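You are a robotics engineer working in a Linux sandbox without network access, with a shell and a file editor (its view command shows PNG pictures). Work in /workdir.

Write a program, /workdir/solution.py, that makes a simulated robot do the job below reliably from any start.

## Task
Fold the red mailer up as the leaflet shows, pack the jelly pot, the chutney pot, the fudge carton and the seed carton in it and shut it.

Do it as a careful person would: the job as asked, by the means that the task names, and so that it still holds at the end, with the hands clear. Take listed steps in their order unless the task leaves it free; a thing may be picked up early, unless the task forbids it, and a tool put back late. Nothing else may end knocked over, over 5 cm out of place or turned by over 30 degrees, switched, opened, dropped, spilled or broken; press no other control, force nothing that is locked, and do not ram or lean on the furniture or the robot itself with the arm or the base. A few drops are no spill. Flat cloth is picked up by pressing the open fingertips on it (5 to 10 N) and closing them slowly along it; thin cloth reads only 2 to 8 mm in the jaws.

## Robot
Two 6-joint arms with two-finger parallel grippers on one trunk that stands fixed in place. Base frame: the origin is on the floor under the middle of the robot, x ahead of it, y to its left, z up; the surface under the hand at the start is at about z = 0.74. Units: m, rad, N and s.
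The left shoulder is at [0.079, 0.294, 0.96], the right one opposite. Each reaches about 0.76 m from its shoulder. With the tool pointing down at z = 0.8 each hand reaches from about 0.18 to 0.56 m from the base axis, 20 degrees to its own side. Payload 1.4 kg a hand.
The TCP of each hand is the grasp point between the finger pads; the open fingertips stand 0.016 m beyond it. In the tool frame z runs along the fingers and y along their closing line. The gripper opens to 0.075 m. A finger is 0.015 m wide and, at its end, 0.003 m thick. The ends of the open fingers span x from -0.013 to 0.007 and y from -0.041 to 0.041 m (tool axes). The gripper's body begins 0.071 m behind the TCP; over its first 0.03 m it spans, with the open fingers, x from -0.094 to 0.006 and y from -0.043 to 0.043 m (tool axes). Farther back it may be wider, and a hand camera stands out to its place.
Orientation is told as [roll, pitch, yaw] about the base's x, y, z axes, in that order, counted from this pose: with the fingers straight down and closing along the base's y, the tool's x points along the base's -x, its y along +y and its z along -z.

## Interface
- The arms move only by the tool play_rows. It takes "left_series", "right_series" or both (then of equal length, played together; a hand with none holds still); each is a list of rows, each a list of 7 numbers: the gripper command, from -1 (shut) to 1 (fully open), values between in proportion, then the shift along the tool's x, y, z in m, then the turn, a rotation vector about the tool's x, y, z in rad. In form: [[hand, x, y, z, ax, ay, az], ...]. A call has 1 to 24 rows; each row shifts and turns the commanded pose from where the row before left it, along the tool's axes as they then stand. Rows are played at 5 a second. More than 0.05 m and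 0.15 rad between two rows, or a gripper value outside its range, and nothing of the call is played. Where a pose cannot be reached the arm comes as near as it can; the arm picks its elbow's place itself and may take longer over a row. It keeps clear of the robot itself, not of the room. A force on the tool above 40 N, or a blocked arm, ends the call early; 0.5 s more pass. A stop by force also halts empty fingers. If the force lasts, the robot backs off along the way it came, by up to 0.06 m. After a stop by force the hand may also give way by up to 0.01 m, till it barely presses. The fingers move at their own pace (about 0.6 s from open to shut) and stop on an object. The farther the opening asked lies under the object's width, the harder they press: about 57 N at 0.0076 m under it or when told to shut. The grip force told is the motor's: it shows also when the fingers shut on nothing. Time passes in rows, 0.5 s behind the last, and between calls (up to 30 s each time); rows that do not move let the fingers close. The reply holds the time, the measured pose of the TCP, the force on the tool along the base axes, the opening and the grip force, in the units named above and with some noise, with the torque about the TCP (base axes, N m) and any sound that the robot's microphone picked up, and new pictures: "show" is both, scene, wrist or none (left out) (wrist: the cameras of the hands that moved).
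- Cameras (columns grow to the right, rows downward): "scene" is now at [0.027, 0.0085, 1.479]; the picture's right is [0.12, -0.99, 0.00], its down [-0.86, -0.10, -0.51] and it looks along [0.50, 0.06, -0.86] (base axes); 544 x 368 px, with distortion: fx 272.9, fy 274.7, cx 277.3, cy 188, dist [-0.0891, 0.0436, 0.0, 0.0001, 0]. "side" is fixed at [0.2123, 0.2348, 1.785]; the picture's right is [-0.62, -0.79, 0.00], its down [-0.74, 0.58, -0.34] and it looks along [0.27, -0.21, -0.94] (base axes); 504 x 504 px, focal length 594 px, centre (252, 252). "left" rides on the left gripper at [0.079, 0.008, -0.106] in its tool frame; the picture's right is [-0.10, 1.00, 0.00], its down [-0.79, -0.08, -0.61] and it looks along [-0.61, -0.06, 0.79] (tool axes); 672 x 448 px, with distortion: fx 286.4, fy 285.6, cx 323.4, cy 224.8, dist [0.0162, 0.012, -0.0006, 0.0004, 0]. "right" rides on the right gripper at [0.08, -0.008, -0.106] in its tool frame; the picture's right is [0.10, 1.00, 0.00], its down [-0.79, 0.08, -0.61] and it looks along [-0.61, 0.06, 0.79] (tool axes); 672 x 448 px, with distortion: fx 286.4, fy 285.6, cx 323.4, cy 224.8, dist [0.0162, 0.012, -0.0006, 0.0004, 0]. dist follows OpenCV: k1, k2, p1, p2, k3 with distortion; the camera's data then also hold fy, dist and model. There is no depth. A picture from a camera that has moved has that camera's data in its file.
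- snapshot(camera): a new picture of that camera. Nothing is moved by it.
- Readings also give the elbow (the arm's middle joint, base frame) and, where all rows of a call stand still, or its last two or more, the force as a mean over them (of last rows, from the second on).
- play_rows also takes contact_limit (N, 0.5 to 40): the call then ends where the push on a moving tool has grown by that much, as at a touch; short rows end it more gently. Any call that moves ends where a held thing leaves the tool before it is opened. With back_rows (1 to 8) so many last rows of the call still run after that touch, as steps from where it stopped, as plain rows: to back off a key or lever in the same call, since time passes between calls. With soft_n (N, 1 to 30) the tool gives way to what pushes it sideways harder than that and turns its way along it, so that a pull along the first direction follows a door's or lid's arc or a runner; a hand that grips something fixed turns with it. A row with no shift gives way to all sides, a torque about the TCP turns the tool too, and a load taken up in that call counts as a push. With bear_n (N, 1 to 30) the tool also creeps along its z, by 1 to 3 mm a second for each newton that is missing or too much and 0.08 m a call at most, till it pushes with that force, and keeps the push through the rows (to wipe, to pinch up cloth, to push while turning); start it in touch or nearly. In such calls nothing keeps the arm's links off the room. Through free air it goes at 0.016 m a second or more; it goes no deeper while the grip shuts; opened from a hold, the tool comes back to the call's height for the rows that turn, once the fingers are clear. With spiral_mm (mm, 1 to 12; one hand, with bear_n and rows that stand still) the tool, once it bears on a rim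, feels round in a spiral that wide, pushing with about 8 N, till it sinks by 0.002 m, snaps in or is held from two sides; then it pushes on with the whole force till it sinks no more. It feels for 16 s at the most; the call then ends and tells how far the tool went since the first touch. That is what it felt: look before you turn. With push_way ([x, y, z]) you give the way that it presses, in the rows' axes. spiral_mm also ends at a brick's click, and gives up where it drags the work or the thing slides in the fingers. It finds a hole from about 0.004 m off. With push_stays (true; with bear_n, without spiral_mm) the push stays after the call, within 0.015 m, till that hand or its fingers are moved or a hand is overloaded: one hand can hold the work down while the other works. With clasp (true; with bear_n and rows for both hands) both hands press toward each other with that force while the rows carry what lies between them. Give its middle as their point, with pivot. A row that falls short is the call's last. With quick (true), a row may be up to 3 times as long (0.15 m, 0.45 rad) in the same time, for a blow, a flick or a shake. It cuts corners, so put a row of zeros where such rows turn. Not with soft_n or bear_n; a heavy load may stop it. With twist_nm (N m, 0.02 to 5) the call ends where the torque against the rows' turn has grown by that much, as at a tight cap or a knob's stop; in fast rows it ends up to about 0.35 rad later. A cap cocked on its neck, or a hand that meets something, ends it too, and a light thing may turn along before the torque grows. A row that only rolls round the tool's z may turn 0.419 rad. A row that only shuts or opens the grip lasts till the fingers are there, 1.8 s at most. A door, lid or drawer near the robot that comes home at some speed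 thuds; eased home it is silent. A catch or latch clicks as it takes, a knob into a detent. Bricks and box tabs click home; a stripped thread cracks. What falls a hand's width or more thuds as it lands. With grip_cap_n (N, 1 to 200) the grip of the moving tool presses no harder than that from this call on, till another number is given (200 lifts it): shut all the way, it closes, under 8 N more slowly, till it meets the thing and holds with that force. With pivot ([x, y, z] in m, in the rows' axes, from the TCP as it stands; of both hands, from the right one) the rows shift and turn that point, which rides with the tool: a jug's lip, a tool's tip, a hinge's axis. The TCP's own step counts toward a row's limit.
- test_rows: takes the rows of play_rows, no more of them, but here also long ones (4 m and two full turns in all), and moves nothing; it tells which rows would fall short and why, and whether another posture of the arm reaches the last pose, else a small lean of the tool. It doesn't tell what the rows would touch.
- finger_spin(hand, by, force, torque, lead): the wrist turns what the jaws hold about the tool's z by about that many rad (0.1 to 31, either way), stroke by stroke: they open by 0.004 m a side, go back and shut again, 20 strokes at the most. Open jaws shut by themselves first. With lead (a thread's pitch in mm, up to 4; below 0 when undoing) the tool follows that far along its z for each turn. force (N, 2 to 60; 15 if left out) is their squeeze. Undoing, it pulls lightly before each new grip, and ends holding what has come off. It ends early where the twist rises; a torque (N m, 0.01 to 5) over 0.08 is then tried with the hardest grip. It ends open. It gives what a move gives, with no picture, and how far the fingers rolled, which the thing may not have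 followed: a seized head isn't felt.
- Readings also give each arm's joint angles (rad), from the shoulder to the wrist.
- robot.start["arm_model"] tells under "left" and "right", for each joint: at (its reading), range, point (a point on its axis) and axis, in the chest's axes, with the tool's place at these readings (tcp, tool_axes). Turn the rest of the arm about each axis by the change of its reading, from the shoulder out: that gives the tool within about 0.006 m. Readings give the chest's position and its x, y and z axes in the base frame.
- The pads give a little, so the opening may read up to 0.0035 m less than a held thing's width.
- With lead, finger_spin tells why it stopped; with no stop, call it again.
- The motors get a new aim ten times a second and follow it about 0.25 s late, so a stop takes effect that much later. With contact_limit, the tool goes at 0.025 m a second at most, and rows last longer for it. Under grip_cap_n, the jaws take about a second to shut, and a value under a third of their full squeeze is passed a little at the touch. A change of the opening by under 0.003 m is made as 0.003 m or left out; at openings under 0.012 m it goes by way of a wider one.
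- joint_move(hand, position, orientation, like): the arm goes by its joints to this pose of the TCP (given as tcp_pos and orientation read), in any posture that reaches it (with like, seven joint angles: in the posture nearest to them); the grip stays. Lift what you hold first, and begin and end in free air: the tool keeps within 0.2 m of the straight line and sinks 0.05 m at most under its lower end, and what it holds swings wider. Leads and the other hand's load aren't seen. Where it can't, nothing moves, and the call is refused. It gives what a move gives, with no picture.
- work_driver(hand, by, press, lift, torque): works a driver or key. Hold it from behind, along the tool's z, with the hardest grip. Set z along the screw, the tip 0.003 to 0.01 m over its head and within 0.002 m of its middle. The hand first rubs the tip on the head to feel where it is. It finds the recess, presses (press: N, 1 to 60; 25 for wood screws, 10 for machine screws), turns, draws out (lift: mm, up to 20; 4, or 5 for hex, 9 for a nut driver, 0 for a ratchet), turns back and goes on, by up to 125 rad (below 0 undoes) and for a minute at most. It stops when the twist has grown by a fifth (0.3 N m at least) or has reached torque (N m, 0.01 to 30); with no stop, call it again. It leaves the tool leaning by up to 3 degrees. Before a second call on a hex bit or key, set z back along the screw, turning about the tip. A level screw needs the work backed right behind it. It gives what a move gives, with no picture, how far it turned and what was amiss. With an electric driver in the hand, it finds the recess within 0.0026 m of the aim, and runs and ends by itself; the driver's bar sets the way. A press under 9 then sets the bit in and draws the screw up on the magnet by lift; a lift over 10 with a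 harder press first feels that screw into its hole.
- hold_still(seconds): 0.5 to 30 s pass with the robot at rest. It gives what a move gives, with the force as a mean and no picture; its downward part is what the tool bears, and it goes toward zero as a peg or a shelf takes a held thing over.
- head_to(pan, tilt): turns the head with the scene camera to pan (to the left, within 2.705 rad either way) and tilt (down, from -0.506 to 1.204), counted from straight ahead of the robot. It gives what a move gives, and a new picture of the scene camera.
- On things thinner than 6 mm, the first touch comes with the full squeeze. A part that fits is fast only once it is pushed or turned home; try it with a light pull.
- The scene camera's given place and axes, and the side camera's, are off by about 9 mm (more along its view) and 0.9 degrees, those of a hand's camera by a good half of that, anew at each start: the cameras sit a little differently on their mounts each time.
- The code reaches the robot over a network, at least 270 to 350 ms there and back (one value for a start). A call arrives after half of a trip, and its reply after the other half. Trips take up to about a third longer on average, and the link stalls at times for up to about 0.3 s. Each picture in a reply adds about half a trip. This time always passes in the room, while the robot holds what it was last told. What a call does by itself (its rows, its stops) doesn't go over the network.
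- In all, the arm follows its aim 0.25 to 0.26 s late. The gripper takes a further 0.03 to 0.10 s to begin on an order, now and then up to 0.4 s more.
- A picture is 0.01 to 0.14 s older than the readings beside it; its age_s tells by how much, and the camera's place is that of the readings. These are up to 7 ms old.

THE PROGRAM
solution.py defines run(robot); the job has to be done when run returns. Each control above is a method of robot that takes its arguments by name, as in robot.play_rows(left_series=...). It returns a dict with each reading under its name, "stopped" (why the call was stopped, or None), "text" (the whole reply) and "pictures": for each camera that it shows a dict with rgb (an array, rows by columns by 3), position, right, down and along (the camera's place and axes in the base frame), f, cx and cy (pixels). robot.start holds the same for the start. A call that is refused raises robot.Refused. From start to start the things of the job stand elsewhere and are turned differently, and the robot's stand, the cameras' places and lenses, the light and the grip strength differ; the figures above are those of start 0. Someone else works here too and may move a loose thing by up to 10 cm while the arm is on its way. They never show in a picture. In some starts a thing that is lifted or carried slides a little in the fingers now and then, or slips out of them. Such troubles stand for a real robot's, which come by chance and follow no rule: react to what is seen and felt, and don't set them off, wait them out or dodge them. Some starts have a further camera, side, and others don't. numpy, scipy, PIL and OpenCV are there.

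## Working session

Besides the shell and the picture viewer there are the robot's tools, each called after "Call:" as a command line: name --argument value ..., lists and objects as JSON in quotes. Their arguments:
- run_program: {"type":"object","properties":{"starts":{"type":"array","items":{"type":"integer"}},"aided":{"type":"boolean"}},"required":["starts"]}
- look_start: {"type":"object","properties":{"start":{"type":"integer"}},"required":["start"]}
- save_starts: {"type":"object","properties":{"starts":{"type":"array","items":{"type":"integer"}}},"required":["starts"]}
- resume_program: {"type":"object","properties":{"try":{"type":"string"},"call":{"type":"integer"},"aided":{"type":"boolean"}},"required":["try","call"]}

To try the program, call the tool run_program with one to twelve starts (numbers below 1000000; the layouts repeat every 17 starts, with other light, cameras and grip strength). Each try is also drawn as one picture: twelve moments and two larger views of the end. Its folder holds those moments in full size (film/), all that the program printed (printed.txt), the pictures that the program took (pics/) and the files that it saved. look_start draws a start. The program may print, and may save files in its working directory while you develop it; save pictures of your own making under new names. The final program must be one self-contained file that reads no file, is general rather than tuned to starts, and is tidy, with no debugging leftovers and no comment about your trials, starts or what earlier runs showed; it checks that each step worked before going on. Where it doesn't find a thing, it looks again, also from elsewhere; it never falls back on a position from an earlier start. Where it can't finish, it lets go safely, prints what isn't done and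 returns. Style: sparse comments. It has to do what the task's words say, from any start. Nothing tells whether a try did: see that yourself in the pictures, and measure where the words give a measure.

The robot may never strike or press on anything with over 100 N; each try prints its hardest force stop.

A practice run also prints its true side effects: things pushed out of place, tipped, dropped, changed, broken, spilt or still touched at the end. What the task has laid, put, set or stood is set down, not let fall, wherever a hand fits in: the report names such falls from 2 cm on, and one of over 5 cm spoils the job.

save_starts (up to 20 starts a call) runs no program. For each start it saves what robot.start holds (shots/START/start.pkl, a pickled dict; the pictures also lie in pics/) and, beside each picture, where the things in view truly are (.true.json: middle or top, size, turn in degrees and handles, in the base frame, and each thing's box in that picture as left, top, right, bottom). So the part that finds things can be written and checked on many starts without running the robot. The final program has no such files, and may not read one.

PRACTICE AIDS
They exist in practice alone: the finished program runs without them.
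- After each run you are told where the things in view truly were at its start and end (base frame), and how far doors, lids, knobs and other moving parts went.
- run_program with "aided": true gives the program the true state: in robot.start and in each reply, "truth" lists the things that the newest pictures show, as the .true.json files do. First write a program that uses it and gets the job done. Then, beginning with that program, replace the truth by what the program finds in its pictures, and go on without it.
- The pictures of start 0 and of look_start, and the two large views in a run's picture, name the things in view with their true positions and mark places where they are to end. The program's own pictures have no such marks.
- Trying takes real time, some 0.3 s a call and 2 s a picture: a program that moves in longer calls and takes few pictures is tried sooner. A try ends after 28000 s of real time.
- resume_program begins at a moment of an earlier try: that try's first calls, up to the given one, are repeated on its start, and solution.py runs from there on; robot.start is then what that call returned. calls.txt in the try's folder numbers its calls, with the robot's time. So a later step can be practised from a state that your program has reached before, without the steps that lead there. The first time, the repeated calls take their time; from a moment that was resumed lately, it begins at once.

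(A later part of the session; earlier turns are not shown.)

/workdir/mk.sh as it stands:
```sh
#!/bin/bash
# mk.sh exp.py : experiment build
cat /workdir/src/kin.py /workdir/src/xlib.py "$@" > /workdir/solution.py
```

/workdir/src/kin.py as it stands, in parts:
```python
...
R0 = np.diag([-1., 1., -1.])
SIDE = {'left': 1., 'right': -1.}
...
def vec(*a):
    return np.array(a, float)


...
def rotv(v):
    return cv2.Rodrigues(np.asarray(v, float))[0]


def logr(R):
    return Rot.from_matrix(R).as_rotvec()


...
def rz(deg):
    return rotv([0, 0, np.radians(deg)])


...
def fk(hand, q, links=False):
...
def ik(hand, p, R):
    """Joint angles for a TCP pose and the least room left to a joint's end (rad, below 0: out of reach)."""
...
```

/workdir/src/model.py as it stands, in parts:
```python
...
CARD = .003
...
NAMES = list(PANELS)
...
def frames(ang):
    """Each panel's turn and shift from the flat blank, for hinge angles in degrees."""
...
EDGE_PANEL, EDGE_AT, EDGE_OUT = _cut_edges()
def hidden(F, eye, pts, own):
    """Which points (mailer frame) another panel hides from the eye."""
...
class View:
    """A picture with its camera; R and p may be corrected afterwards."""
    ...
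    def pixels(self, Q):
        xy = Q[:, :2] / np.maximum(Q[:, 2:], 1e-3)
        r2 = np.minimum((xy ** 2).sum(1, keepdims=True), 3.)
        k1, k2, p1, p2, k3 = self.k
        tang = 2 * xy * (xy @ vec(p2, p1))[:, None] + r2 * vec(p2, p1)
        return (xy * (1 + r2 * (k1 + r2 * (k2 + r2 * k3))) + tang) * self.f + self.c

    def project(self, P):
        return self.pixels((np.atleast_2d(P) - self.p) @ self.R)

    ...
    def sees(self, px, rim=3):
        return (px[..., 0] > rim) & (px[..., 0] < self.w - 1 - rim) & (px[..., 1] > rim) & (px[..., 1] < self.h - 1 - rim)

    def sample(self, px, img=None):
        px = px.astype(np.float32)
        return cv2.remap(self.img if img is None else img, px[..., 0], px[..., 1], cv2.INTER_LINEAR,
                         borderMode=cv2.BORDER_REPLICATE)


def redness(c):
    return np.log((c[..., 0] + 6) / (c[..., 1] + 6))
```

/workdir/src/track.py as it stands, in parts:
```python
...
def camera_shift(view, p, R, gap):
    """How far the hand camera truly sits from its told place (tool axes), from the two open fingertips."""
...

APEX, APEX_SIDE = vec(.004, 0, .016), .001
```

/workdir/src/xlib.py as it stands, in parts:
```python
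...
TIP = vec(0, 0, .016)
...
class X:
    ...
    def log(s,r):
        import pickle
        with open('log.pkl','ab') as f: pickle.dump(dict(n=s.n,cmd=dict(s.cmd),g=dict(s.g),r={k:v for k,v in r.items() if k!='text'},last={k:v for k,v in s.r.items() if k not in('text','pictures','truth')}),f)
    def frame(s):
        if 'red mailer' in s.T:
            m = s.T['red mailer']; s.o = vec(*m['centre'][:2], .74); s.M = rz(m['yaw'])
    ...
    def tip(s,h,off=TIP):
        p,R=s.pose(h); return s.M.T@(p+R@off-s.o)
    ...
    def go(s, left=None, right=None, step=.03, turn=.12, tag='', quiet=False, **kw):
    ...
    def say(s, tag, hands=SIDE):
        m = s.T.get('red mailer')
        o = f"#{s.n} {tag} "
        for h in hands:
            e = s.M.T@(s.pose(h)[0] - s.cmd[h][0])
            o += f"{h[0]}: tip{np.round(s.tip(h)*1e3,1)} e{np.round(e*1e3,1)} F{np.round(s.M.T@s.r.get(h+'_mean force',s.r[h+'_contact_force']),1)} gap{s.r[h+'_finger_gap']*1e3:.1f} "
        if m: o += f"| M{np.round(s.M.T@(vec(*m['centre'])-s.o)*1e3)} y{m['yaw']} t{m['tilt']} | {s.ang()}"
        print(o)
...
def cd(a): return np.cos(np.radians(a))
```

```bash
cd /workdir; cat >> src/track.py <<'E'


def hand_hulls(p, R, gap):
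    """Convex pieces that cover a gripper with its camera."""
    out = []
    for s in (-1, 1):
        rings = [[(x, s * (gap / 2 + y), z) for x in xs for y in (0, thick)] for xs, thick, z in
                 (((.005, -.005), .003, .016), ((.006, -.028), .008, -.008), ((.006, -.075), .028, -.06))]
        out += [rings[0] + rings[1], rings[1] + rings[2]]
    wide = max(.045, gap / 2 + .028)
    for xs, ys, zs in (((-.1, .008), (-wide, wide), (-.092, -.056)), ((-.075, -.013), (-.031, .031), (-.2, -.09)),
                       ((.07, .105), (-.022, .022), (-.135, -.1)), ((-.02, .08), (-.012, .012), (-.14, -.118))):
        out.append([(x, y, z) for x in xs for y in ys for z in zs])
    return [p + np.array(h) @ R.T for h in out]


def arm_hulls(hand, q):
    links = fk(hand, q, True)[2]
    ball = np.array([(x, y, z) for x in (-1, 0, 1) for y in (-1, 0, 1) for z in (-1, 0, 1) if x or y or z], float)
    ball /= np.linalg.norm(ball, axis=1, keepdims=True)
    return [np.r_[links[i][0] + ball * r, links[i + 1][0] + ball * r] for i, r in ((1, .06), (2, .065), (3, .058))]


def cover(view, hulls, grow):
    mask = np.zeros((view.h, view.w), np.uint8)
    for h in hulls:
        Q = (h - view.p) @ view.R
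        Q = Q[Q[:, 2] > .02]
        if len(Q) > 2:
            cv2.fillConvexPoly(mask, cv2.convexHull(np.clip(view.pixels(Q), -3000, 3000).astype(np.int32)), 1)
    return cv2.dilate(mask, np.ones((2 * grow + 1,) * 2, np.uint8)) > 0


class Mailer:
    def __init__(self, o, yaw, ang=None):
        self.o, self.yaw, self.ang = np.array(o, float), float(yaw), dict(ang or {})

    @property
    def M(self):
        return rz(self.yaw)

    def copy(self):
        return Mailer(self.o, self.yaw, self.ang)

    def world(self, pts):
        return self.o + np.asarray(pts, float) @ self.M.T

    def local(self, pts):
        return (np.asarray(pts, float) - self.o) @ self.M


def place(F, panel, flat):
    R, t = np.array([F[n][0] for n in NAMES]), np.array([F[n][1] for n in NAMES])
    return np.einsum('nij,nj->ni', R[panel], flat) + t[panel]


def match_edges(view, m, reach, skip=()):
    """Looks for the end of the red across each visible cut edge."""
    F, eye = frames(m.ang), m.local(view.p)
    up = np.array([(F[n][0].T @ (eye - F[n][1]))[2] > CARD / 2 for n in NAMES])
    flat = np.c_[EDGE_AT, CARD * up[EDGE_PANEL]]
    P = place(F, EDGE_PANEL, flat)
    px = view.project(m.world(P))
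    across = view.project(m.world(place(F, EDGE_PANEL, flat + .003 * np.c_[EDGE_OUT, 0 * flat[:, 0]]))) - px
    along = view.project(m.world(place(F, EDGE_PANEL, flat + .003 * np.c_[-EDGE_OUT[:, 1], EDGE_OUT[:, 0], 0 * flat[:, 0]]))) - px
    n = np.c_[along[:, 1], -along[:, 0]] / (np.linalg.norm(along, axis=1, keepdims=True) + 1e-9)
    width = (n * across).sum(1)
    n *= np.sign(width)[:, None]
    ok = view.sees(px, 5) & (np.abs(width) > .12 * np.linalg.norm(along, axis=1))
    ok &= ((m.world(P) - view.p) @ view.R[:, 2] > .04) & ~np.isin(EDGE_PANEL, [NAMES.index(k) for k in skip])
    idx = np.flatnonzero(ok)
    idx = idx[~view.blind[px[idx, 1].astype(int), px[idx, 0].astype(int)]]
    idx = idx[~hidden(F, eye, P[idx], EDGE_PANEL[idx])]
    if not len(idx):
        return None
    px, n = px[idx], n[idx]
    s = np.arange(-reach - 4, reach + 4.1, .5)
    line = px[:, None] + s[:, None] * n[:, None]
    col = view.sample(line)
    red = np.clip((redness(col) - view.red_from) / .25 + .5, 0, 1)
    run = np.cumsum(red, 1)
    i = np.arange(8, len(s) - 8)
    score = (run[:, i - 1] - run[:, i - 7]) / 6 - (run[:, i + 3] - run[:, i]) / 3
    best = (score * np.exp(-.25 * (s[i] / max(reach, 3)) ** 2)).argmax(1)
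    k, j = np.arange(len(idx)), i[best]
    a, b = col[k, j - 5], col[k, j + 4]
    mix = ((col[k[:, None], j[:, None] + np.arange(-5, 5)] - b[:, None]) * (a - b)[:, None]).sum(2)
    mix = np.clip(mix / (((a - b) ** 2).sum(1)[:, None] + 1e-6), 0, 1)
    found = px + (s[j] - 2.75 + .5 * mix.sum(1))[:, None] * n
    good = (score[k, best] > .5) & view.sees(found)
    at = np.clip(found, 0, [view.w - 1, view.h - 1]).astype(int)
    good &= ~view.blind[at[:, 1], at[:, 0]]
    return dict(panel=EDGE_PANEL[idx][good], flat=flat[idx][good], px=found[good], n=n[good], tried=EDGE_PANEL[idx])


def fit(m, views, pose_sd=None, ang_sd=None, reaches=(14, 8, 4, 3), skip=()):
    """Fits the mailer (pose_sd: m, deg; ang_sd: deg by hinge) and each view's pose (view.sd: m, deg) to the edges."""
    m0, ang_sd = m.copy(), ang_sd or {}
    hinges = list(ang_sd)
    own = [pose_sd[0], pose_sd[0], pose_sd[1]] if pose_sd else [1e-6] * 3
    sd = np.array(own + [ang_sd[k] for k in hinges] + [x for v in views for x in [v.sd[0]] * 3 + [v.sd[1]] * 3])
    n0 = 3 + len(hinges)
    base = [(v.p.copy(), v.R.copy()) for v in views]

    def mailer(x):
        return Mailer(m0.o + [x[0], x[1], 0], m0.yaw + x[2],
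                      {**m0.ang, **{k: m0.ang.get(k, 0.) + d for k, d in zip(hinges, x[3:n0])}})

    def aim(i, y):
        v, (p, R) = views[i], base[i]
        turn = rotv(np.radians(y[3:]))
        v.p, v.R = v.pivot + turn @ (p - v.pivot) + y[:3], turn @ R

    def points(x, ms):
        mm = mailer(x)
        F = frames(mm.ang)
        return [None if e is None else mm.world(place(F, e['panel'], e['flat'])) for e in ms]

    def miss(v, e, P):
        return ((v.project(P) - e['px']) * e['n']).sum(1)

    x, H, ms = np.zeros(len(sd)), np.diag(1 / sd ** 2), []
    for reach in reaches:
        ms = [match_edges(v, mailer(x), reach, skip) for v in views]
        ms = [e if e is not None and len(e['px']) else None for e in ms]
        for scale in (reach / 2, reach / 4, max(reach / 8, .6)):
            H, g = np.diag(1 / sd ** 2), x / sd ** 2
            P = points(x, ms)
            moved = [points(x + np.eye(len(x))[k] * sd[k] * 1e-3, ms) for k in range(n0)]
            for i, (v, e) in enumerate(zip(views, ms)):
                if e is None:
                    continue
                at = np.arange(n0 + 6 * i, n0 + 6 * i + 6)
                r = miss(v, e, P[i])
                J = [miss(v, e, q[i]) - r for q in moved]
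                for k in at:
                    aim(i, (x + np.eye(len(x))[k] * sd[k] * 1e-3)[at])
                    J.append(miss(v, e, P[i]) - r)
                at = np.r_[np.arange(n0), at]
                J = np.array(J).T / (sd[at] * 1e-3)
                w = 1 / (1 + (r / scale) ** 2) ** 2 / max(scale, 1.5) ** 2
                H[np.ix_(at, at)] += J.T @ (J * w[:, None])
                g[at] += J.T @ (r * w)
                e['miss'] = r
            x = x - np.linalg.solve(H, g)
            for i in range(len(views)):
                aim(i, x[n0 + 6 * i:n0 + 6 * i + 6])
    out = mailer(x)
    spread = np.sqrt(np.diag(np.linalg.inv(H)))
    out.spread = dict(zip(['x', 'y', 'yaw'] + hinges, spread))
    out.hits, out.tried = np.zeros(len(NAMES)), np.zeros(len(NAMES))
    for i, (v, e) in enumerate(zip(views, ms)):
        v.match, v.spread = e, spread[n0 + 6 * i:n0 + 6 * i + 6]
        if e is not None:
            out.hits += np.bincount(e['panel'][np.abs(e['miss']) < 1.5], minlength=len(NAMES))
            out.tried += np.bincount(e['tried'], minlength=len(NAMES))
    out.cost = float((x ** 2 / sd ** 2).sum())
    return out
E
cat > dev.py <<'E'
exec(open('/workdir/src/kin.py').read()+open('/workdir/src/model.py').read()+open('/workdir/src/track.py').read())
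import pickle
np.set_printoptions(precision=2,suppress=True,linewidth=200)
def pose(d,h): return np.array(d[h+'_tcp_pos']),Rot.from_euler('xyz',d[h+'_orientation']).as_matrix()@R0
def joints(d,h): return np.delete(d[h+'_joint angles'],2)
def load(f):
    out=[]
    with open(f,'rb') as f:
        while True:
            try: out.append(pickle.load(f))
            except EOFError: return out
AB={'front wall':'front','back wall':'back','lid':'lid','tuck flap':'tuck'}
for a,n in(('right','R'),('left','L')):
    AB.update({f'{a} front ear':'fear'+n,f'{a} back ear':'bear'+n,f'{a} outer wall':'outer'+n,f'{a} wall top':'top'+n,f'{a} inner wall':'inner'+n,f'{a} lid wing':'wing'+n})
def truth(T,old=None):
    ang=dict(old.ang) if old else {}; m=old
    for t in T or []:
        if t['name']=='red mailer': m=Mailer(vec(*t['centre'][:2],.74),t['yaw'])
        elif 'now' in t: ang[AB[t['name'][11:]]]=t['now']
    m=m.copy(); m.ang=ang
    return m
def mkview(pic,cam,r,shift):
    v=View(pic); v.red_from=.6; hulls=[]; own=[]
    if cam in SIDE:
        p,R=pose(r,cam); v.p=v.p+R@shift[cam]; v.pivot=p; v.sd=(.008,3.)
        own=hand_hulls(p,R,r[cam+'_finger_gap'])[:5]; v.tool=(v.R.T@(p-v.p),v.R.T@R)
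    else: v.pivot=v.p.copy(); v.sd=(.01,1.)
    for h in SIDE:
        if h!=cam: hulls+=hand_hulls(*pose(r,h),r[h+'_finger_gap'])+arm_hulls(h,joints(r,h))
    v.blind=cover(v,own,4)|cover(v,hulls,5)
    return v
def draw(v,m,sc=1):
    im=cv2.resize(v.rgb,None,fx=sc,fy=sc,interpolation=cv2.INTER_CUBIC)
    F=frames(m.ang); eye=m.local(v.p)
    for c in cv2.findContours(v.blind.astype(np.uint8),cv2.RETR_LIST,cv2.CHAIN_APPROX_NONE)[0]: cv2.polylines(im,[(c*sc).astype(np.int32)],True,(0,120,255),1)
    up=np.array([(F[n][0].T@(eye-F[n][1]))[2]>CARD/2 for n in NAMES]); P=place(F,EDGE_PANEL,np.c_[EDGE_AT,CARD*up[EDGE_PANEL]])
    for p in v.project(m.world(P[~hidden(F,eye,P,EDGE_PANEL)])):
        if np.abs(p).max()<2000: cv2.circle(im,tuple(((p+.5)*sc).astype(int)),1,(255,255,0),-1)
    if getattr(v,'match',None):
        for p,r in zip(v.match['px'],v.match['miss']): cv2.circle(im,tuple(((p+.5)*sc).astype(int)),1,(0,255,0) if abs(r)<1.5 else (255,0,255),-1)
    return im
def tile(ims,cols,out='/workdir/tmp/a.png'):
    h=max(i.shape[0] for i in ims);w=max(i.shape[1] for i in ims)
    W=np.zeros((h*((len(ims)+cols-1)//cols),w*cols,3),np.uint8)
    for k,i in enumerate(ims): W[k//cols*h:k//cols*h+i.shape[0],k%cols*w:k%cols*w+i.shape[1]]=i
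    cv2.imwrite(out,W[...,::-1])
E
cat > t1.py <<'E'
exec(open('dev.py').read())
import time
d=pickle.load(open(f'shots/1/start.pkl','rb'))
shift={h:camera_shift(View(d['pictures'][h]),*pose(d,h),d[h+'_finger_gap']) for h in SIDE}
m=None;ims=[]
for e in load('runs/009_start1/log.pkl')[:18]:
    r=e['r']; m=truth(r.get('truth'),m)
    for c,pic in r['pictures'].items():
        t=time.time(); v=mkview(pic,c,r,shift); o=fit(m,[v],reaches=(30,20,10,5,3))
        s=f"{e['n']} {c} hits {o.hits.sum()}/{o.tried.sum()} {time.time()-t:.2f}s"
        if c in SIDE:
            p,R=pose(r,c); p1=v.p+v.R@v.tool[0]; R1=v.R@v.tool[1]
            s+=f" dtip {m.M.T@(p1+R1@vec(0,0,.016)-p-R@vec(0,0,.016))*1e3} drot {np.degrees(m.M.T@logr(R1@R.T))} dq {np.degrees(ik(c,p1,R1)[0]-ik(c,p,R)[0])} tip {m.local(p1+R1@vec(0,0,.016))*1e3} sd{v.spread[:3]*1e3}"
        print(s); ims.append(draw(v,o))
tile([ims[i] for i in (0,1,4,6)],2)
E
python3 t1.py
```

```text
1 scene hits 413.0/530.0 0.04s
2 left hits 88.0/141.0 0.03s dtip [-2.87 -1.52  1.71] drot [-0.15 -1.84  2.39] dq [-1.06 -1.79  2.92 -2.08 -1.57  1.37] tip [ 0.77 29.96 32.91] sd[0.33 0.34 0.21]
4 left hits 61.0/109.0 0.03s dtip [-1.27 -3.39  3.55] drot [-0.44 -2.03  3.14] dq [-0.97 -2.59  4.42 -2.51 -2.11  2.05] tip [ 1.79 51.26  5.98] sd[0.35 0.41 0.2 ]
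5 left hits 99.0/150.0 0.02s dtip [-2.73 -1.86  0.5 ] drot [ 0.38 -2.04  2.56] dq [-1.01 -2.9   5.24 -3.67 -1.63  1.54] tip [-1.65 49.47 71.9 ] sd[0.69 0.75 0.37]
6 left hits 101.0/160.0 0.03s dtip [-2.6  -2.28  5.16] drot [-1.58 -1.92  1.84] dq [-1.1  -0.76  1.22 -0.19 -2.14  1.32] tip [-1.55 49.95 34.67] sd[0.38 0.38 0.47]
7 left hits 94.0/147.0 0.02s dtip [-4.32 -1.12  6.96] drot [-1.61 -2.18  2.05] dq [-1.43 -0.91  1.31 -0.19 -2.4   1.28] tip [-1.74 51.68  6.  ] sd[0.34 0.4  0.42]
8 right hits 43.0/92.0 0.02s dtip [4.56 1.27 0.91] drot [ 0.93 -1.5  -0.31] dq [ 0.17  0.25 -0.25  0.92  1.58  0.27] tip [  24.45 -127.08   27.27] sd[0.96 3.19 4.99]
10 right hits 40.0/77.0 0.03s dtip [5.62 0.96 1.07] drot [ 0.54 -0.85 -0.22] dq [-0.13 -0.43  0.82  0.06  0.9  -0.01] tip [  24.75 -118.11    4.06] sd[1.12 4.09 5.94]
11 right hits 36.0/71.0 0.02s dtip [2.83 0.05 0.76] drot [ 0.76 -1.15 -0.17] dq [ 0.29  0.15 -0.14  0.63  1.28  0.35] tip [  22.89 -118.09    3.62] sd[0.87 4.41 5.49]
12 scene hits 168.0/179.0 0.03s
12 right hits 30.0/54.0 0.02s dtip [ 4.8   0.76 -0.31] drot [ 0.94 -1.53  0.27] dq [ 0.23  0.11  0.35  0.23  1.64 -0.18] tip [  22.29 -117.94    5.87] sd[1.18 5.12 6.66]
13 scene hits 170.0/228.0 0.03s
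13 right hits 58.0/95.0 0.02s dtip [6.26 1.94 0.29] drot [ 0.58 -1.26 -0.45] dq [-0.22  0.1   0.22  0.43  1.17 -0.07] tip [ 21.9  -97.83  26.62] sd[0.92 2.33 4.09]
15 right hits 63.0/100.0 0.02s dtip [ 5.08 -0.18 -0.46] drot [ 0.74 -1.15 -0.08] dq [ 0.12 -0.05  0.77 -0.17  1.24 -0.13] tip [ 20.28 -97.56  27.08] sd[0.87 2.3  3.73]
17 right hits 46.0/93.0 0.03s dtip [5.28 1.45 0.68] drot [ 0.8  -1.62 -0.7 ] dq [ 0.03  0.52 -0.56  1.27  1.61  0.43] tip [  19.71 -118.99   14.8 ] sd[2.77 5.14 5.66]
```

View /workdir/tmp/a.png

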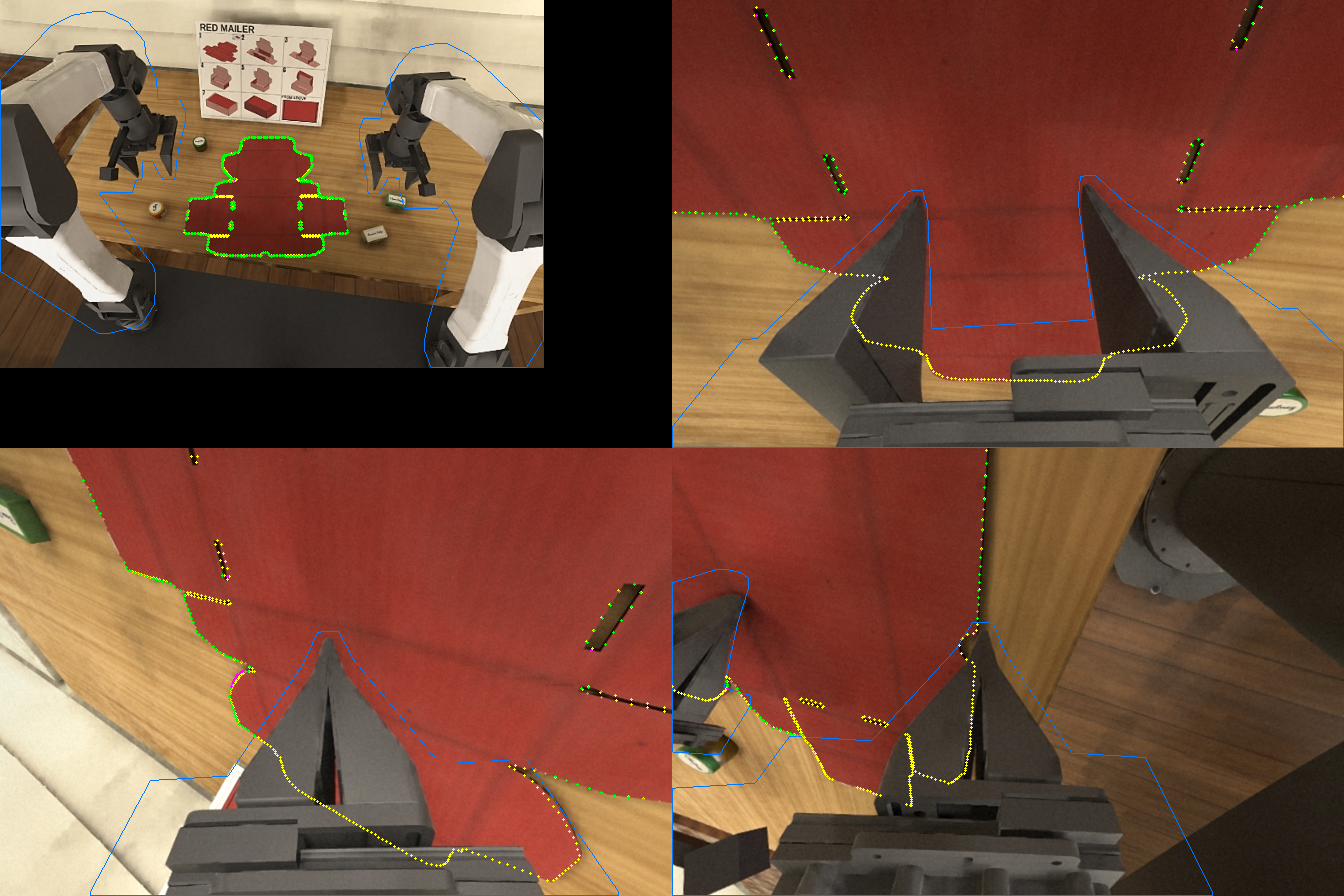

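```bash
cd /workdir; sed -i 's/APEX, APEX_SIDE = vec(.004, 0, .016), .001/APEX, APEX_SIDE = vec(.004, 0, .016), .0016/' src/track.py; cat >> src/kin.py <<'E'


def jacobian(hand, q, point):
    links = fk(hand, q, True)[2]
    return np.array([np.r_[np.cross(a, point - o), a] for o, a in links]).T
E
cat > t2.py <<'E'
exec(open('dev.py').read())
D=[];T=[]
for e in load('runs/009_start1/log.pkl')[:29]:
    r=e['r']
    for h in SIDE:
        if h+'_tcp_pos' not in r: continue
        q=joints(r,h); qc=ik(h,*e['cmd'][h])[0]; J=jacobian(h,q,pose(r,h)[0])
        tau=J.T@np.r_[r[h+'_contact_force'],r[h+'_moment']]
        D.append(q-qc);T.append(tau)
        if (h=='left' and e['n']<9) or (h=='right' and 7<e['n']<24): print(e['n'],h,np.degrees(q-qc),tau)
D=np.array(D);T=np.array(T)
print((D*T).sum(0)/(D*D).sum(0))
E
python3 t2.py
```

```text
1 left [ 0.32 -0.91  0.08  0.11  0.01  0.46] [-0.09 -0.15  0.08  0.22  0.06  0.02]
2 left [ 0.06 -0.83 -0.2   0.14 -0.39 -0.2 ] [ 0.11 -0.66 -0.26  0.13 -0.12 -0.01]
3 left [ 0.06 -2.31 -0.62  2.04 -0.39 -0.2 ] [ 0.31 -3.11 -1.47  0.38 -0.2   0.03]
4 left [ 0.61 -1.88  0.15  5.31 -1.42  0.75] [ 0.45 -0.01  2.71  3.18 -0.2  -0.12]
5 left [-0.22  1.2   0.03 -0.11 -0.5  -0.31] [-0.39  1.23  0.94  0.25  0.12 -0.05]
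6 left [ 0.15 -0.54 -0.32  0.41  0.56  0.36] [ 0.24 -0.86 -0.39  0.09 -0.24  0.13]
7 left [-0.25 -2.61 -0.51  2.43 -2.08  0.36] [-0.33 -2.41  0.17  1.11 -0.69  0.11]
8 left [-0.37 -2.55 -0.51  2.32 -2.19  0.36] [-0.11 -2.35  0.02  0.96 -0.73  0.12]
8 right [ 0.05 -0.84  0.21 -0.35 -0.32  0.3 ] [ 0.13 -0.51 -1.03 -0.64 -0.06 -0.05]
9 right [ 0.16 -0.96 -0.02  0.06 -0.32  0.3 ] [-0.14 -0.9  -0.18  0.28  0.1   0.  ]
10 right [ 1.35 -1.29  0.9   1.76 -1.93  1.14] [ 1.24  0.15  1.66  1.41 -0.4   0.3 ]
11 right [ 1.84 -1.42  0.78  3.8  -3.31  1.53] [ 1.76 -0.39  1.86  1.92 -0.6   0.39]
12 right [ 0.8   1.07  1.17  1.14 -2.91  1.07] [ 0.65  1.54  1.93  1.02 -0.55  0.23]
13 right [-0.14  0.74 -0.26  0.17 -0.57 -0.28] [ 0.83  0.19 -0.88 -0.75 -0.48 -0.04]
14 right [ 0.33  0.77  0.57 -0.33 -0.28  0.3 ] [-0.17  0.91  0.54  0.07 -0.21  0.08]
15 right [ 0.33  0.77  0.57 -0.33 -0.28  0.3 ] [ 0.22  0.86  0.35 -0.08 -0.31  0.11]
16 right [-0.22  0.55 -0.08  0.2  -0.7  -0.49] [ 0.32  0.26 -0.29 -0.29 -0.27 -0.08]
17 right [-0.22  0.55 -0.08  0.2  -0.7  -0.49] [ 0.69 -0.18 -0.75 -0.48 -0.3  -0.06]
18 right [ 0.2  -0.82  0.46  0.41 -0.45  0.17] [-0.17 -0.19  0.95  0.82  0.17  0.08]
19 right [ 0.13 -0.23  0.7  -0.69  0.23  0.34] [-0.19  0.41  1.77  1.21  0.2   0.25]
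20 right [ 0.13 -0.35  0.7  -0.69  0.23  0.34] [-0.07  0.57  1.04  0.59  0.02  0.15]
21 right [-0.1   0.44 -0.25  0.31 -0.58 -0.26] [ 0.43 -0.54 -1.37 -0.81 -0.19 -0.1 ]
22 right [-0.1   0.44 -0.25  0.31 -0.58 -0.38] [ 0.37 -0.02 -0.76 -0.53 -0.22 -0.09]
23 right [ 0.37 -0.93  0.46  0.41 -0.33  0.4 ] [-0.37  0.39  1.34  0.89  0.14  0.08]
[31.55 35.08 14.75  8.25 13.89 11.16]
```

```bash
cd /workdir; cat > t2.py <<'E'
exec(open('dev.py').read())
KP=vec(80,80,80,10,10,10)
for e in load('runs/009_start1/log.pkl')[:29]:
    r=e['r']
    for h in SIDE:
        if h+'_tcp_pos' not in r: continue
        q=joints(r,h); qc=ik(h,*e['cmd'][h])[0]; p,R=pose(r,h); J=jacobian(h,q,p)
        w=np.linalg.solve(J.T,KP*(q-qc))
        if (h=='left' and e['n']<9) or (h=='right' and 7<e['n']<24): print(e['n'],h,w,r[h+'_contact_force'],r[h+'_moment'],np.linalg.svd(J)[1][-1].round(3))
E
python3 t2.py
```

```text
1 left [-5.06 -2.41  0.    0.46 -1.22  0.01] [-0.8, 0.1, 0.6] [0.02, 0.01, 0.03] 0.137
2 left [-1.98  0.87  2.52 -0.24 -0.53  0.02] [-0.3, -0.1, 1.9] [-0.02, 0.03, -0.01] 0.119
3 left [-3.73  1.76  8.32 -0.26 -0.88  0.07] [-0.1, -0.8, 8.5] [0.21, 0.09, -0.01] 0.121
4 left [-11.07   2.33   6.62  -0.53  -2.01   0.34] [-11.1, 3.9, 5.8] [0.07, 0.07, 0.12] 0.075
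5 left [ 7.99 -2.5  -1.74  0.55  1.99 -0.22] [-1.2, 1.5, -2.5] [-0.1, -0.01, 0.02] 0.078
6 left [ 0.43 -0.61  2.07  0.39  0.11 -0.04] [-0.2, -0.6, 2.3] [0.07, 0.06, 0.04] 0.12
7 left [-5.08  2.12  9.82  0.3  -0.82  0.45] [-4.5, 2.9, 8.5] [-0.03, 0.04, 0.01] 0.119
8 left [-4.83  2.42  9.58  0.23 -0.78  0.44] [-4.0, 2.1, 8.0] [-0.03, 0.03, 0.01] 0.119
8 right [-2.37 -5.61  1.89  1.44 -0.44  0.42] [1.2, 2.7, 0.1] [-0.03, 0.07, -0.02] 0.121
9 right [-2.07 -3.69  2.97  0.97 -0.25  0.27] [-0.2, -0.9, 2.8] [-0.01, 0.11, -0.02] 0.121
10 right [ -9.63 -10.65   3.88   2.63  -1.37   0.78] [-5.9, -3.9, 2.5] [0.02, -0.02, -0.05] 0.115
11 right [-10.85  -8.59   5.12   2.07  -1.15   0.57] [-8.0, -4.9, 4.7] [0.05, 0.04, -0.05] 0.111
12 right [-4.87 -3.66 -3.5   0.88 -0.56  0.23] [-3.9, -3.1, -1.6] [0.09, 0.13, -0.02] 0.11
13 right [ 2.41  5.12 -1.98 -1.13  0.46 -0.63] [0.6, 3.9, -2.0] [-0.01, 0.07, 0.05] 0.124
14 right [-1.48 -1.15 -2.97  0.28 -0.53  0.22] [0.2, -0.3, -2.1] [0.04, 0.06, -0.02] 0.124
15 right [-1.48 -1.15 -2.97  0.28 -0.53  0.22] [-0.3, 0.5, -2.3] [0.06, 0.01, -0.02] 0.124
16 right [ 1.78  2.62 -1.68 -0.61  0.31 -0.27] [0.4, 1.6, -1.3] [-0.02, 0.08, 0.09] 0.128
17 right [ 1.78  2.62 -1.68 -0.61  0.31 -0.27] [0.0, 2.7, -0.6] [-0.04, 0.06, 0.05] 0.128
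18 right [-2.81 -6.57  2.63  1.42 -0.29  0.83] [-1.9, -3.4, 2.3] [0.0, 0.07, -0.05] 0.128
19 right [-3.25 -7.06 -0.43  1.56 -0.9   0.96] [-3.7, -5.2, 1.2] [0.08, -0.08, -0.1] 0.119
20 right [-3.45 -7.56 -0.12  1.68 -0.92  1.03] [-1.8, -2.4, -0.3] [0.03, -0.05, -0.06] 0.119
21 right [ 1.57  3.79 -1.14 -0.86  0.36 -0.46] [1.4, 3.9, -0.4] [-0.06, 0.08, 0.02] 0.128
22 right [ 1.62  3.77 -1.14 -0.85  0.36 -0.44] [0.9, 2.8, -1.1] [-0.08, 0.06, 0.04] 0.128
23 right [-3.55 -6.81  2.99  1.49 -0.39  0.85] [-1.6, -3.9, 1.0] [0.02, 0.04, -0.02] 0.128
```

```bash
cd /workdir
cat >> src/kin.py <<'E'


KP = vec(80, 80, 80, 10, 10, 10)


def loaded(hand, p, R, point, force):
    """The command under which the soft arm stands at p, R while its point pushes with that force."""
    q = ik(hand, p, R)[0]
    return fk(hand, q + jacobian(hand, q, point)[:3].T @ force / KP)
E
cat >> src/xlib.py <<'E'
def WF(x,h,tip,z,xx,F,off=TIP):
    p,R=x.W(tip,z,xx,off); return loaded(h,p,R,p+R@off,x.M@np.array(F,float))
E
cat > exp/e3.py <<'E'
def run(robot):
    x=X(robot); W=x.W
    x.go(left=[W((-.25,0,.2),(0,0,-1),(0,-1,0))],right=[W((.3,0,.15),(0,0,-1),(0,-1,0))],show='scene',quiet=True)
    Z,Xx=(0,0,-1),(0,-1,0)
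    x.go(left=[W((0,0.0,.1),Z,Xx),W((0,0.0,.025),Z,Xx)],quiet=True,show='wrist')
    x.go(left=[WF(x,'left',(0,0,0),Z,Xx,(0,0,-8))],step=.008)
    x.go(left=[WF(x,'left',(0,0.05,0),Z,Xx,(0,3,-8))],step=.008,show='wrist')
    x.go(left=[W((0,0.05,.08),Z,Xx)],show='wrist'); x.frame(); print(x.o)
    Z,Xx=(sd(30),0,-cd(30)),(0,-1,0)
    x.go(left=[(*W((-.02,0.04,.1),Z,Xx),-1),W((-.02,0.04,.025),Z,Xx)],quiet=True,show='wrist')
    x.go(left=[WF(x,'left',(-.02,0.04,0),Z,Xx,(0,0,-18))],step=.008,show='wrist')
    def P(th,r,tilt,u=.025,dz=0,F=(0,0,0)): return WF(x,'right',(u,-.059-r*cd(th),.0015+r*sd(th)+dz),(0,sd(tilt),-cd(tilt)),(1,0,0),F)
    x.go(right=[(*P(0,.07,15,dz=.1),-1),P(0,.07,15,dz=.02)],quiet=True,show='wrist')
    x.go(right=[P(0,.07,15,dz=0,F=(0,0,-3))],step=.005)
    x.go(right=[P(0,.06,15,dz=0,F=(0,4,-2))],step=.005,show='wrist')
    x.go(right=[P(10,.06,15,F=(0,4,2))],step=.003,show='wrist')
    x.go(right=[P(25,.06,20,F=(0,3,2))],step=.003,show='wrist')
    x.go(right=[P(50,.055,30,F=(0,1,2))],step=.003,show='wrist')
    x.go(right=[P(45,.04,30)],step=.005,show='both')
    x.go(left=[W((-.02,0.04,.03),Z,Xx),W((-.09,0.04,.03),Z,Xx),WF(x,'left',(-.09,0.04,0),Z,Xx,(0,0,-18))],step=.008,show='wrist')
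    for th in (60,90,110,130,150,170):
        x.go(right=[P(t,.04,max(0,min(30,150-t))) for t in range(40,th+1,10)],step=.01,tag=f'to{th}',quiet=True)
        x.go(right=[x.cmd['right']]*3,show='wrist',tag=f'to{th}')
        x.go(right=[P(t,.04,max(0,min(30,150-t))) for t in range(th,39,-10)]+[P(20,.05,30)],step=.01,quiet=True)
        x.go(right=[x.cmd['right']]*10,show='wrist',tag='back')
    robot.hold_still(seconds=20)
    x.go(right=[x.cmd['right']]*10,show='both')
E
./mk.sh exp/e3.py
```

```text
(no output)
```

Call:
run_program --starts '[1]' --aided true

```text
start 1: the program ran to its end; ended at 136 s after 42 calls; force stops 0; side effects: gift mailer is still touched; gift mailer left side is still touched; picture: runs/010_start1/film.png
truly, at the start (base frame, m): red mailer middle [0.372, 0.095, 0.741], turned -82.0 degrees; jelly pot middle [0.335, 0.402, 0.756], turned 21.0 degrees; red mailer inside top [0.375, 0.096, 0.743], turned -82.0 degrees; chutney pot middle [0.583, 0.347, 0.756], turned 109.0 degrees; fudge carton middle [0.352, -0.206, 0.75], turned -67.0 degrees; seed carton middle [0.467, -0.273, 0.749], turned -97.0 degrees; red mailer right front ear middle [0.304, -0.042, 0.741], turned to -0.0 degrees (shut 90.0, open 0.0); red mailer right wall top middle [0.395, -0.068, 0.741], turned to 0.0 degrees (shut 90.0, open 0.0); red mailer right inner wall middle [0.4, -0.099, 0.741], turned to 0.0 degrees (shut 90.0, open 0.0); red mailer right outer wall middle [0.391, -0.036, 0.741], turned to -0.0 degrees (shut 90.0, open 0.0); red mailer right back ear middle [0.476, -0.017, 0.741], turned to 0.0 degrees (shut 90.0, open 0.0); red mailer front wall middle [0.285, 0.082, 0.741], turned to 0.0 degrees (shut 90.0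, open 0.0); red mailer left wall top middle [0.348, 0.258, 0.741], turned to 0.0 degrees (shut 90.0, open 0.0); red mailer left outer wall middle [0.352, 0.226, 0.741], turned to -0.0 degrees (shut 90.0, open 0.0); red mailer left front ear middle [0.267, 0.207, 0.741], turned to -0.0 degrees (shut 90.0, open 0.0); red mailer left inner wall middle [0.343, 0.29, 0.741], turned to 0.0 degrees (shut 90.0, open 0.0)
truly, at the end (base frame, m): red mailer middle [0.4, 0.099, 0.742], turned -82.0 degrees; jelly pot middle [0.335, 0.402, 0.756], turned 21.0 degrees; red mailer inside top [0.404, 0.099, 0.743], turned -82.0 degrees; chutney pot middle [0.583, 0.347, 0.756], turned 109.0 degrees; fudge carton middle [0.352, -0.206, 0.75], turned -67.0 degrees; seed carton middle [0.467, -0.273, 0.749], turned -97.0 degrees; red mailer front wall middle [0.314, 0.086, 0.742], turned to 0.8 degrees (shut 90.0, open 0.0); red mailer left outer wall middle [0.381, 0.23, 0.742], turned to 0.1 degrees (shut 90.0, open 0.0); red mailer left back ear middle [0.468, 0.236, 0.742], turned to 0.1 degrees (shut 90.0, open 0.0); red mailer left wall top middle [0.376, 0.262, 0.742], turned to -0.0 degrees (shut 90.0, open 0.0); red mailer left inner wall middle [0.372, 0.293, 0.742], turned to -0.0 degrees (shut 90.0, open 0.0); red mailer right front ear middle [0.333, -0.039, 0.742], turned to -0.0 degrees (shut 90.0, open 0.0); red mailer back wall middle [0.488, 0.111, 0.742], turned to 0.0 degrees (shut 90.0, open 0.0); red mailer left front ear middle [0.296, 0.211, 0.742], turned to -0.0 degrees (shut 90.0, open 0.0); red mailer left lid wing middle [0.558, 0.236, 0.742], turned to 0.1 degrees (shut 90.0, open 0.0); red mailer right outer wall middle [0.42, -0.032, 0.742], turned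 to -0.0 degrees (shut 90.0, open 0.0)
truly, parts that move: red mailer right front ear turns from 90 (shut) to 0 (open) degrees: -0 at the start, -0 to -0 on the way, -0 at the end; red mailer right wall top turns from 90 (shut) to 0 (open) degrees: 0 at the start, 0 to 0 on the way, -0 at the end; red mailer right inner wall turns from 90 (shut) to 0 (open) degrees: 0 at the start, 0 to 0 on the way, 0 at the end; red mailer right outer wall turns from 90 (shut) to 0 (open) degrees: -0 at the start, -0 to -0 on the way, -0 at the end; red mailer right back ear turns from 90 (shut) to 0 (open) degrees: 0 at the start, 0 to 0 on the way, 0 at the end; red mailer front wall turns from 90 (shut) to 0 (open) degrees: 0 at the start, 0 to 1 on the way, 0.8 at the end; red mailer left wall top turns from 90 (shut) to 0 (open) degrees: 0 at the start, 0 to 0 on the way, -0 at the end; red mailer left outer wall turns from 90 (shut) to 0 (open) degrees: -0 at the start, -0 to 0.1 on the way, 0.1 at the end
 
#4  l: tip[-3.4 42.5  1.8] e[ -0.4 -25.2  19.6] F[-3.6 -6.1 11.9] gap75.1 | M[-0. 26.  1.] y-82.0 t0 | 
#5  l: tip[-1.8 49.  73.4] e[-1.6 -0.8 -6.6] F[-1.7 -3.5 -1.1] gap75.1 | M[-0. 28.  1.] y-82.0 t0 | 
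[0.4   0.099 0.74 ]
#7  l: tip[-32.2  31.5  -3.2] e[26.7 17.7 50.1] F[-1.9 -4.2 19.3] gap0.0 | M[0. 0. 1.] y-82.0 t0 | 
#9  r: tip[  25.2 -132.     2.8] e[-2.9  2.7  9.6] F[ 2.2 -1.5  3.7] gap0.0 | M[0. 0. 1.] y-82.0 t0 | 
#10  r: tip[  23.8 -118.7    3.2] e[  1.7 -18.5  -0.8] F[ 3.5 -6.7  1.5] gap0.0 | M[0. 0. 1.] y-82.0 t0 | 
#11  r: tip[ 20.8 -97.   18.2] e[ 2.3 -5.8 -8.7] F[-1.1 -0.5 -2.6] gap0.0 | M[0. 0. 1.] y-82.0 t0 | fw=1
#12  r: tip[ 19.9 -93.7  35.5] e[ 0.  -0.7 -5. ] F[-4.5  2.7 -1.4] gap0.0 | M[0. 0. 1.] y-82.0 t0 | fw=1
#13  r: tip[ 22.6 -85.8  48.1] e[ 0.7 -0.8 -5.8] F[-3.4  2.2 -0.4] gap0.0 | M[0. 0. 1.] y-82.0 t0 | fw=1
#14  r: tip[ 23.4 -88.   35.5] e[-1.5 -0.8  5.7] F[-1.9  0.6  0.3] gap0.0 | M[0. 0. 1.] y-82.0 t0 | fw=1
#16  l: tip[-102.5   33.    -3.5] e[19.3 12.2 43.8] F[-1.4 -2.8 18. ] gap0.0 | M[0. 0. 2.] y-82.0 t0 | fw=1
#18 to60 r: tip[ 23.9 -80.9  38.6] e[-1.1 -2.   2.4] F[ 2.1 -1.7  0.2] gap0.0 | M[0. 0. 2.] y-82.0 t0 | fw=1
#20 back r: tip[  21.9 -104.4   23.4] e[-2.9  1.6  4.8] F[0.4 0.3 1.6] gap0.0 | M[0. 0. 2.] y-82.0 t0 | fw=1
#22 to90 r: tip[ 23.  -59.6  45. ] e[-1.9 -0.8  3.4] F[ 3.4 -2.2  0.7] gap0.0 | M[0. 0. 2.] y-82.0 t0 | fw=1
#24 back r: tip[  24.3 -105.3   18.2] e[-0.7  0.8 -0.4] F[-1.1  0.9  0.2] gap0.0 | M[0. 0. 2.] y-82.0 t0 | fw=1
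#26 to110 r: tip[ 24.8 -47.   42.9] e[-0.1 -1.8  3.8] F[ 3.5 -2.6  0.8] gap0.0 | M[0. 0. 2.] y-82.0 t0 | fw=1
#28 back r: tip[  25.5 -106.4   15. ] e[ 0.4 -0.3 -3.6] F[-1.8  1.3 -0.7] gap0.0 | M[0. 0. 2.] y-82.0 t0 | fw=1
#30 to130 r: tip[ 23.6 -34.4  36.6] e[-1.3 -1.3  4.4] F[ 3.9 -3.1  0.8] gap0.0 | M[0. 0. 2.] y-82.0 t0 | fw=1
#32 back r: tip[  25.6 -106.1   15.2] e[ 0.5  0.1 -3.3] F[-2.2  1.4 -1.1] gap0.0 | M[0. 0. 2.] y-82.0 t0 | fw=1
#34 to150 r: tip[ 21.9 -23.3  26.5] e[-3.   0.9  5. ] F[ 3.9 -4.3  0.6] gap0.0 | M[0. 0. 2.] y-82.0 t0 | fw=1
#36 back r: tip[  23.5 -106.2   15.5] e[-1.5  0.  -3. ] F[-2.3  1.4 -0.9] gap0.0 | M[0. 0. 2.] y-82.0 t0 | fw=1
#38 to170 r: tip[ 23.1 -21.2  14.4] e[-1.9 -1.7  6. ] F[ 2.8 -3.6  0.9] gap0.0 | M[0. 0. 2.] y-82.0 t0 | fw=1
#40 back r: tip[  25.7 -106.4   15.3] e[ 0.7 -0.2 -3.2] F[-2.3  1.5 -1.1] gap0.0 | M[0. 0. 2.] y-82.0 t0 | fw=1
#41  r: tip[  25.8 -106.7   15.7] e[ 0.7 -0.5 -2.8] F[-1.6  1.1 -1. ] gap0.0 | M[0. 0. 2.] y-82.0 t0 | fw=1
```

```bash
cd /workdir; python3 - <<'E'
s=open('src/xlib.py').read()
s=s.replace("""            o += f"{h[0]}: tip{np.round(s.tip(h)*1e3,1)} e{np.round(e*1e3,1)} F{np.round(s.M.T@s.r.get(h+'_mean force',s.r[h+'_contact_force']),1)} gap{s.r[h+'_finger_gap']*1e3:.1f} \"""",
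"""            p,R=s.pose(h); q=np.delete(s.r[h+'_joint angles'],2); J=jacobian(h,q,p+R@TIP)[:3].T; w=1/vec(.45,1.2,.6,.07,.07,.05)
            F=np.linalg.lstsq(J*w[:,None],KP*(q-ik(h,*s.cmd[h])[0])*w,rcond=None)[0]
            o += f"{h[0]}{np.round(s.tip(h)*1e3).astype(int)} F{np.round(s.M.T@F,1)} g{s.r[h+'_finger_gap']*1e3:.0f} \"""")
s=s.replace("""M{np.round(s.M.T@(vec(*m['centre'])-s.o)*1e3)} y{m['yaw']} t{m['tilt']}""","""M{np.round(s.M.T@(vec(*m['centre'])-s.o)*1e3).astype(int)} y{m['yaw']:.0f} t{m['tilt']}""")
open('src/xlib.py','w').write(s)
E
cat > exp/e6.py <<'E'
def run(robot):
    x=X(robot); W=x.W
    x.go(left=[W((-.25,0,.2),(0,0,-1),(0,-1,0))],right=[W((.3,0,.15),(0,0,-1),(0,-1,0))],show='scene',quiet=True)
    Z,Xx=(sd(20),0,-cd(20)),(0,-1,0)
    x.go(left=[(*W((-.02,0,.1),Z,Xx),-1),W((-.02,0,.025),Z,Xx)],quiet=True)
    x.go(left=[W((-.02,0,-.022),Z,Xx)],step=.008)
    def P(u,z,a): return W((u,0,z),(-sd(a),0,-cd(a)),Xx)
    x.go(right=[(*P(.24,.1,15),-1),P(.24,.02,15)],quiet=True)
    x.go(right=[P(.24,-.004,15),P(.205,-.002,15)],step=.005)
    x.go(right=[P(.205,.03,15)],step=.005,show='wrist')
    x.go(right=[P(.2,.05,40)],step=.005)
    x.go(right=[P(.185,.05,60)],step=.005,show='wrist')
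    x.go(right=[P(.16,.04,60)],step=.005,show='both')
    for u,z,a in ((.15,.045,60),(.13,.05,60),(.115,.052,60),(.1,.052,55),(.085,.048,50),(.07,.04,45)):
        x.go(right=[P(u,z,a)]*3,step=.005,show='wrist',tag='push')
        x.go(right=[P(.19,.03,60)]*5,step=.01,show='wrist',tag='back')
    robot.hold_still(seconds=20)
    x.go(right=[x.cmd['right']]*10,show='both')
E
./mk.sh exp/e6.py
```

```text
(no output)
```

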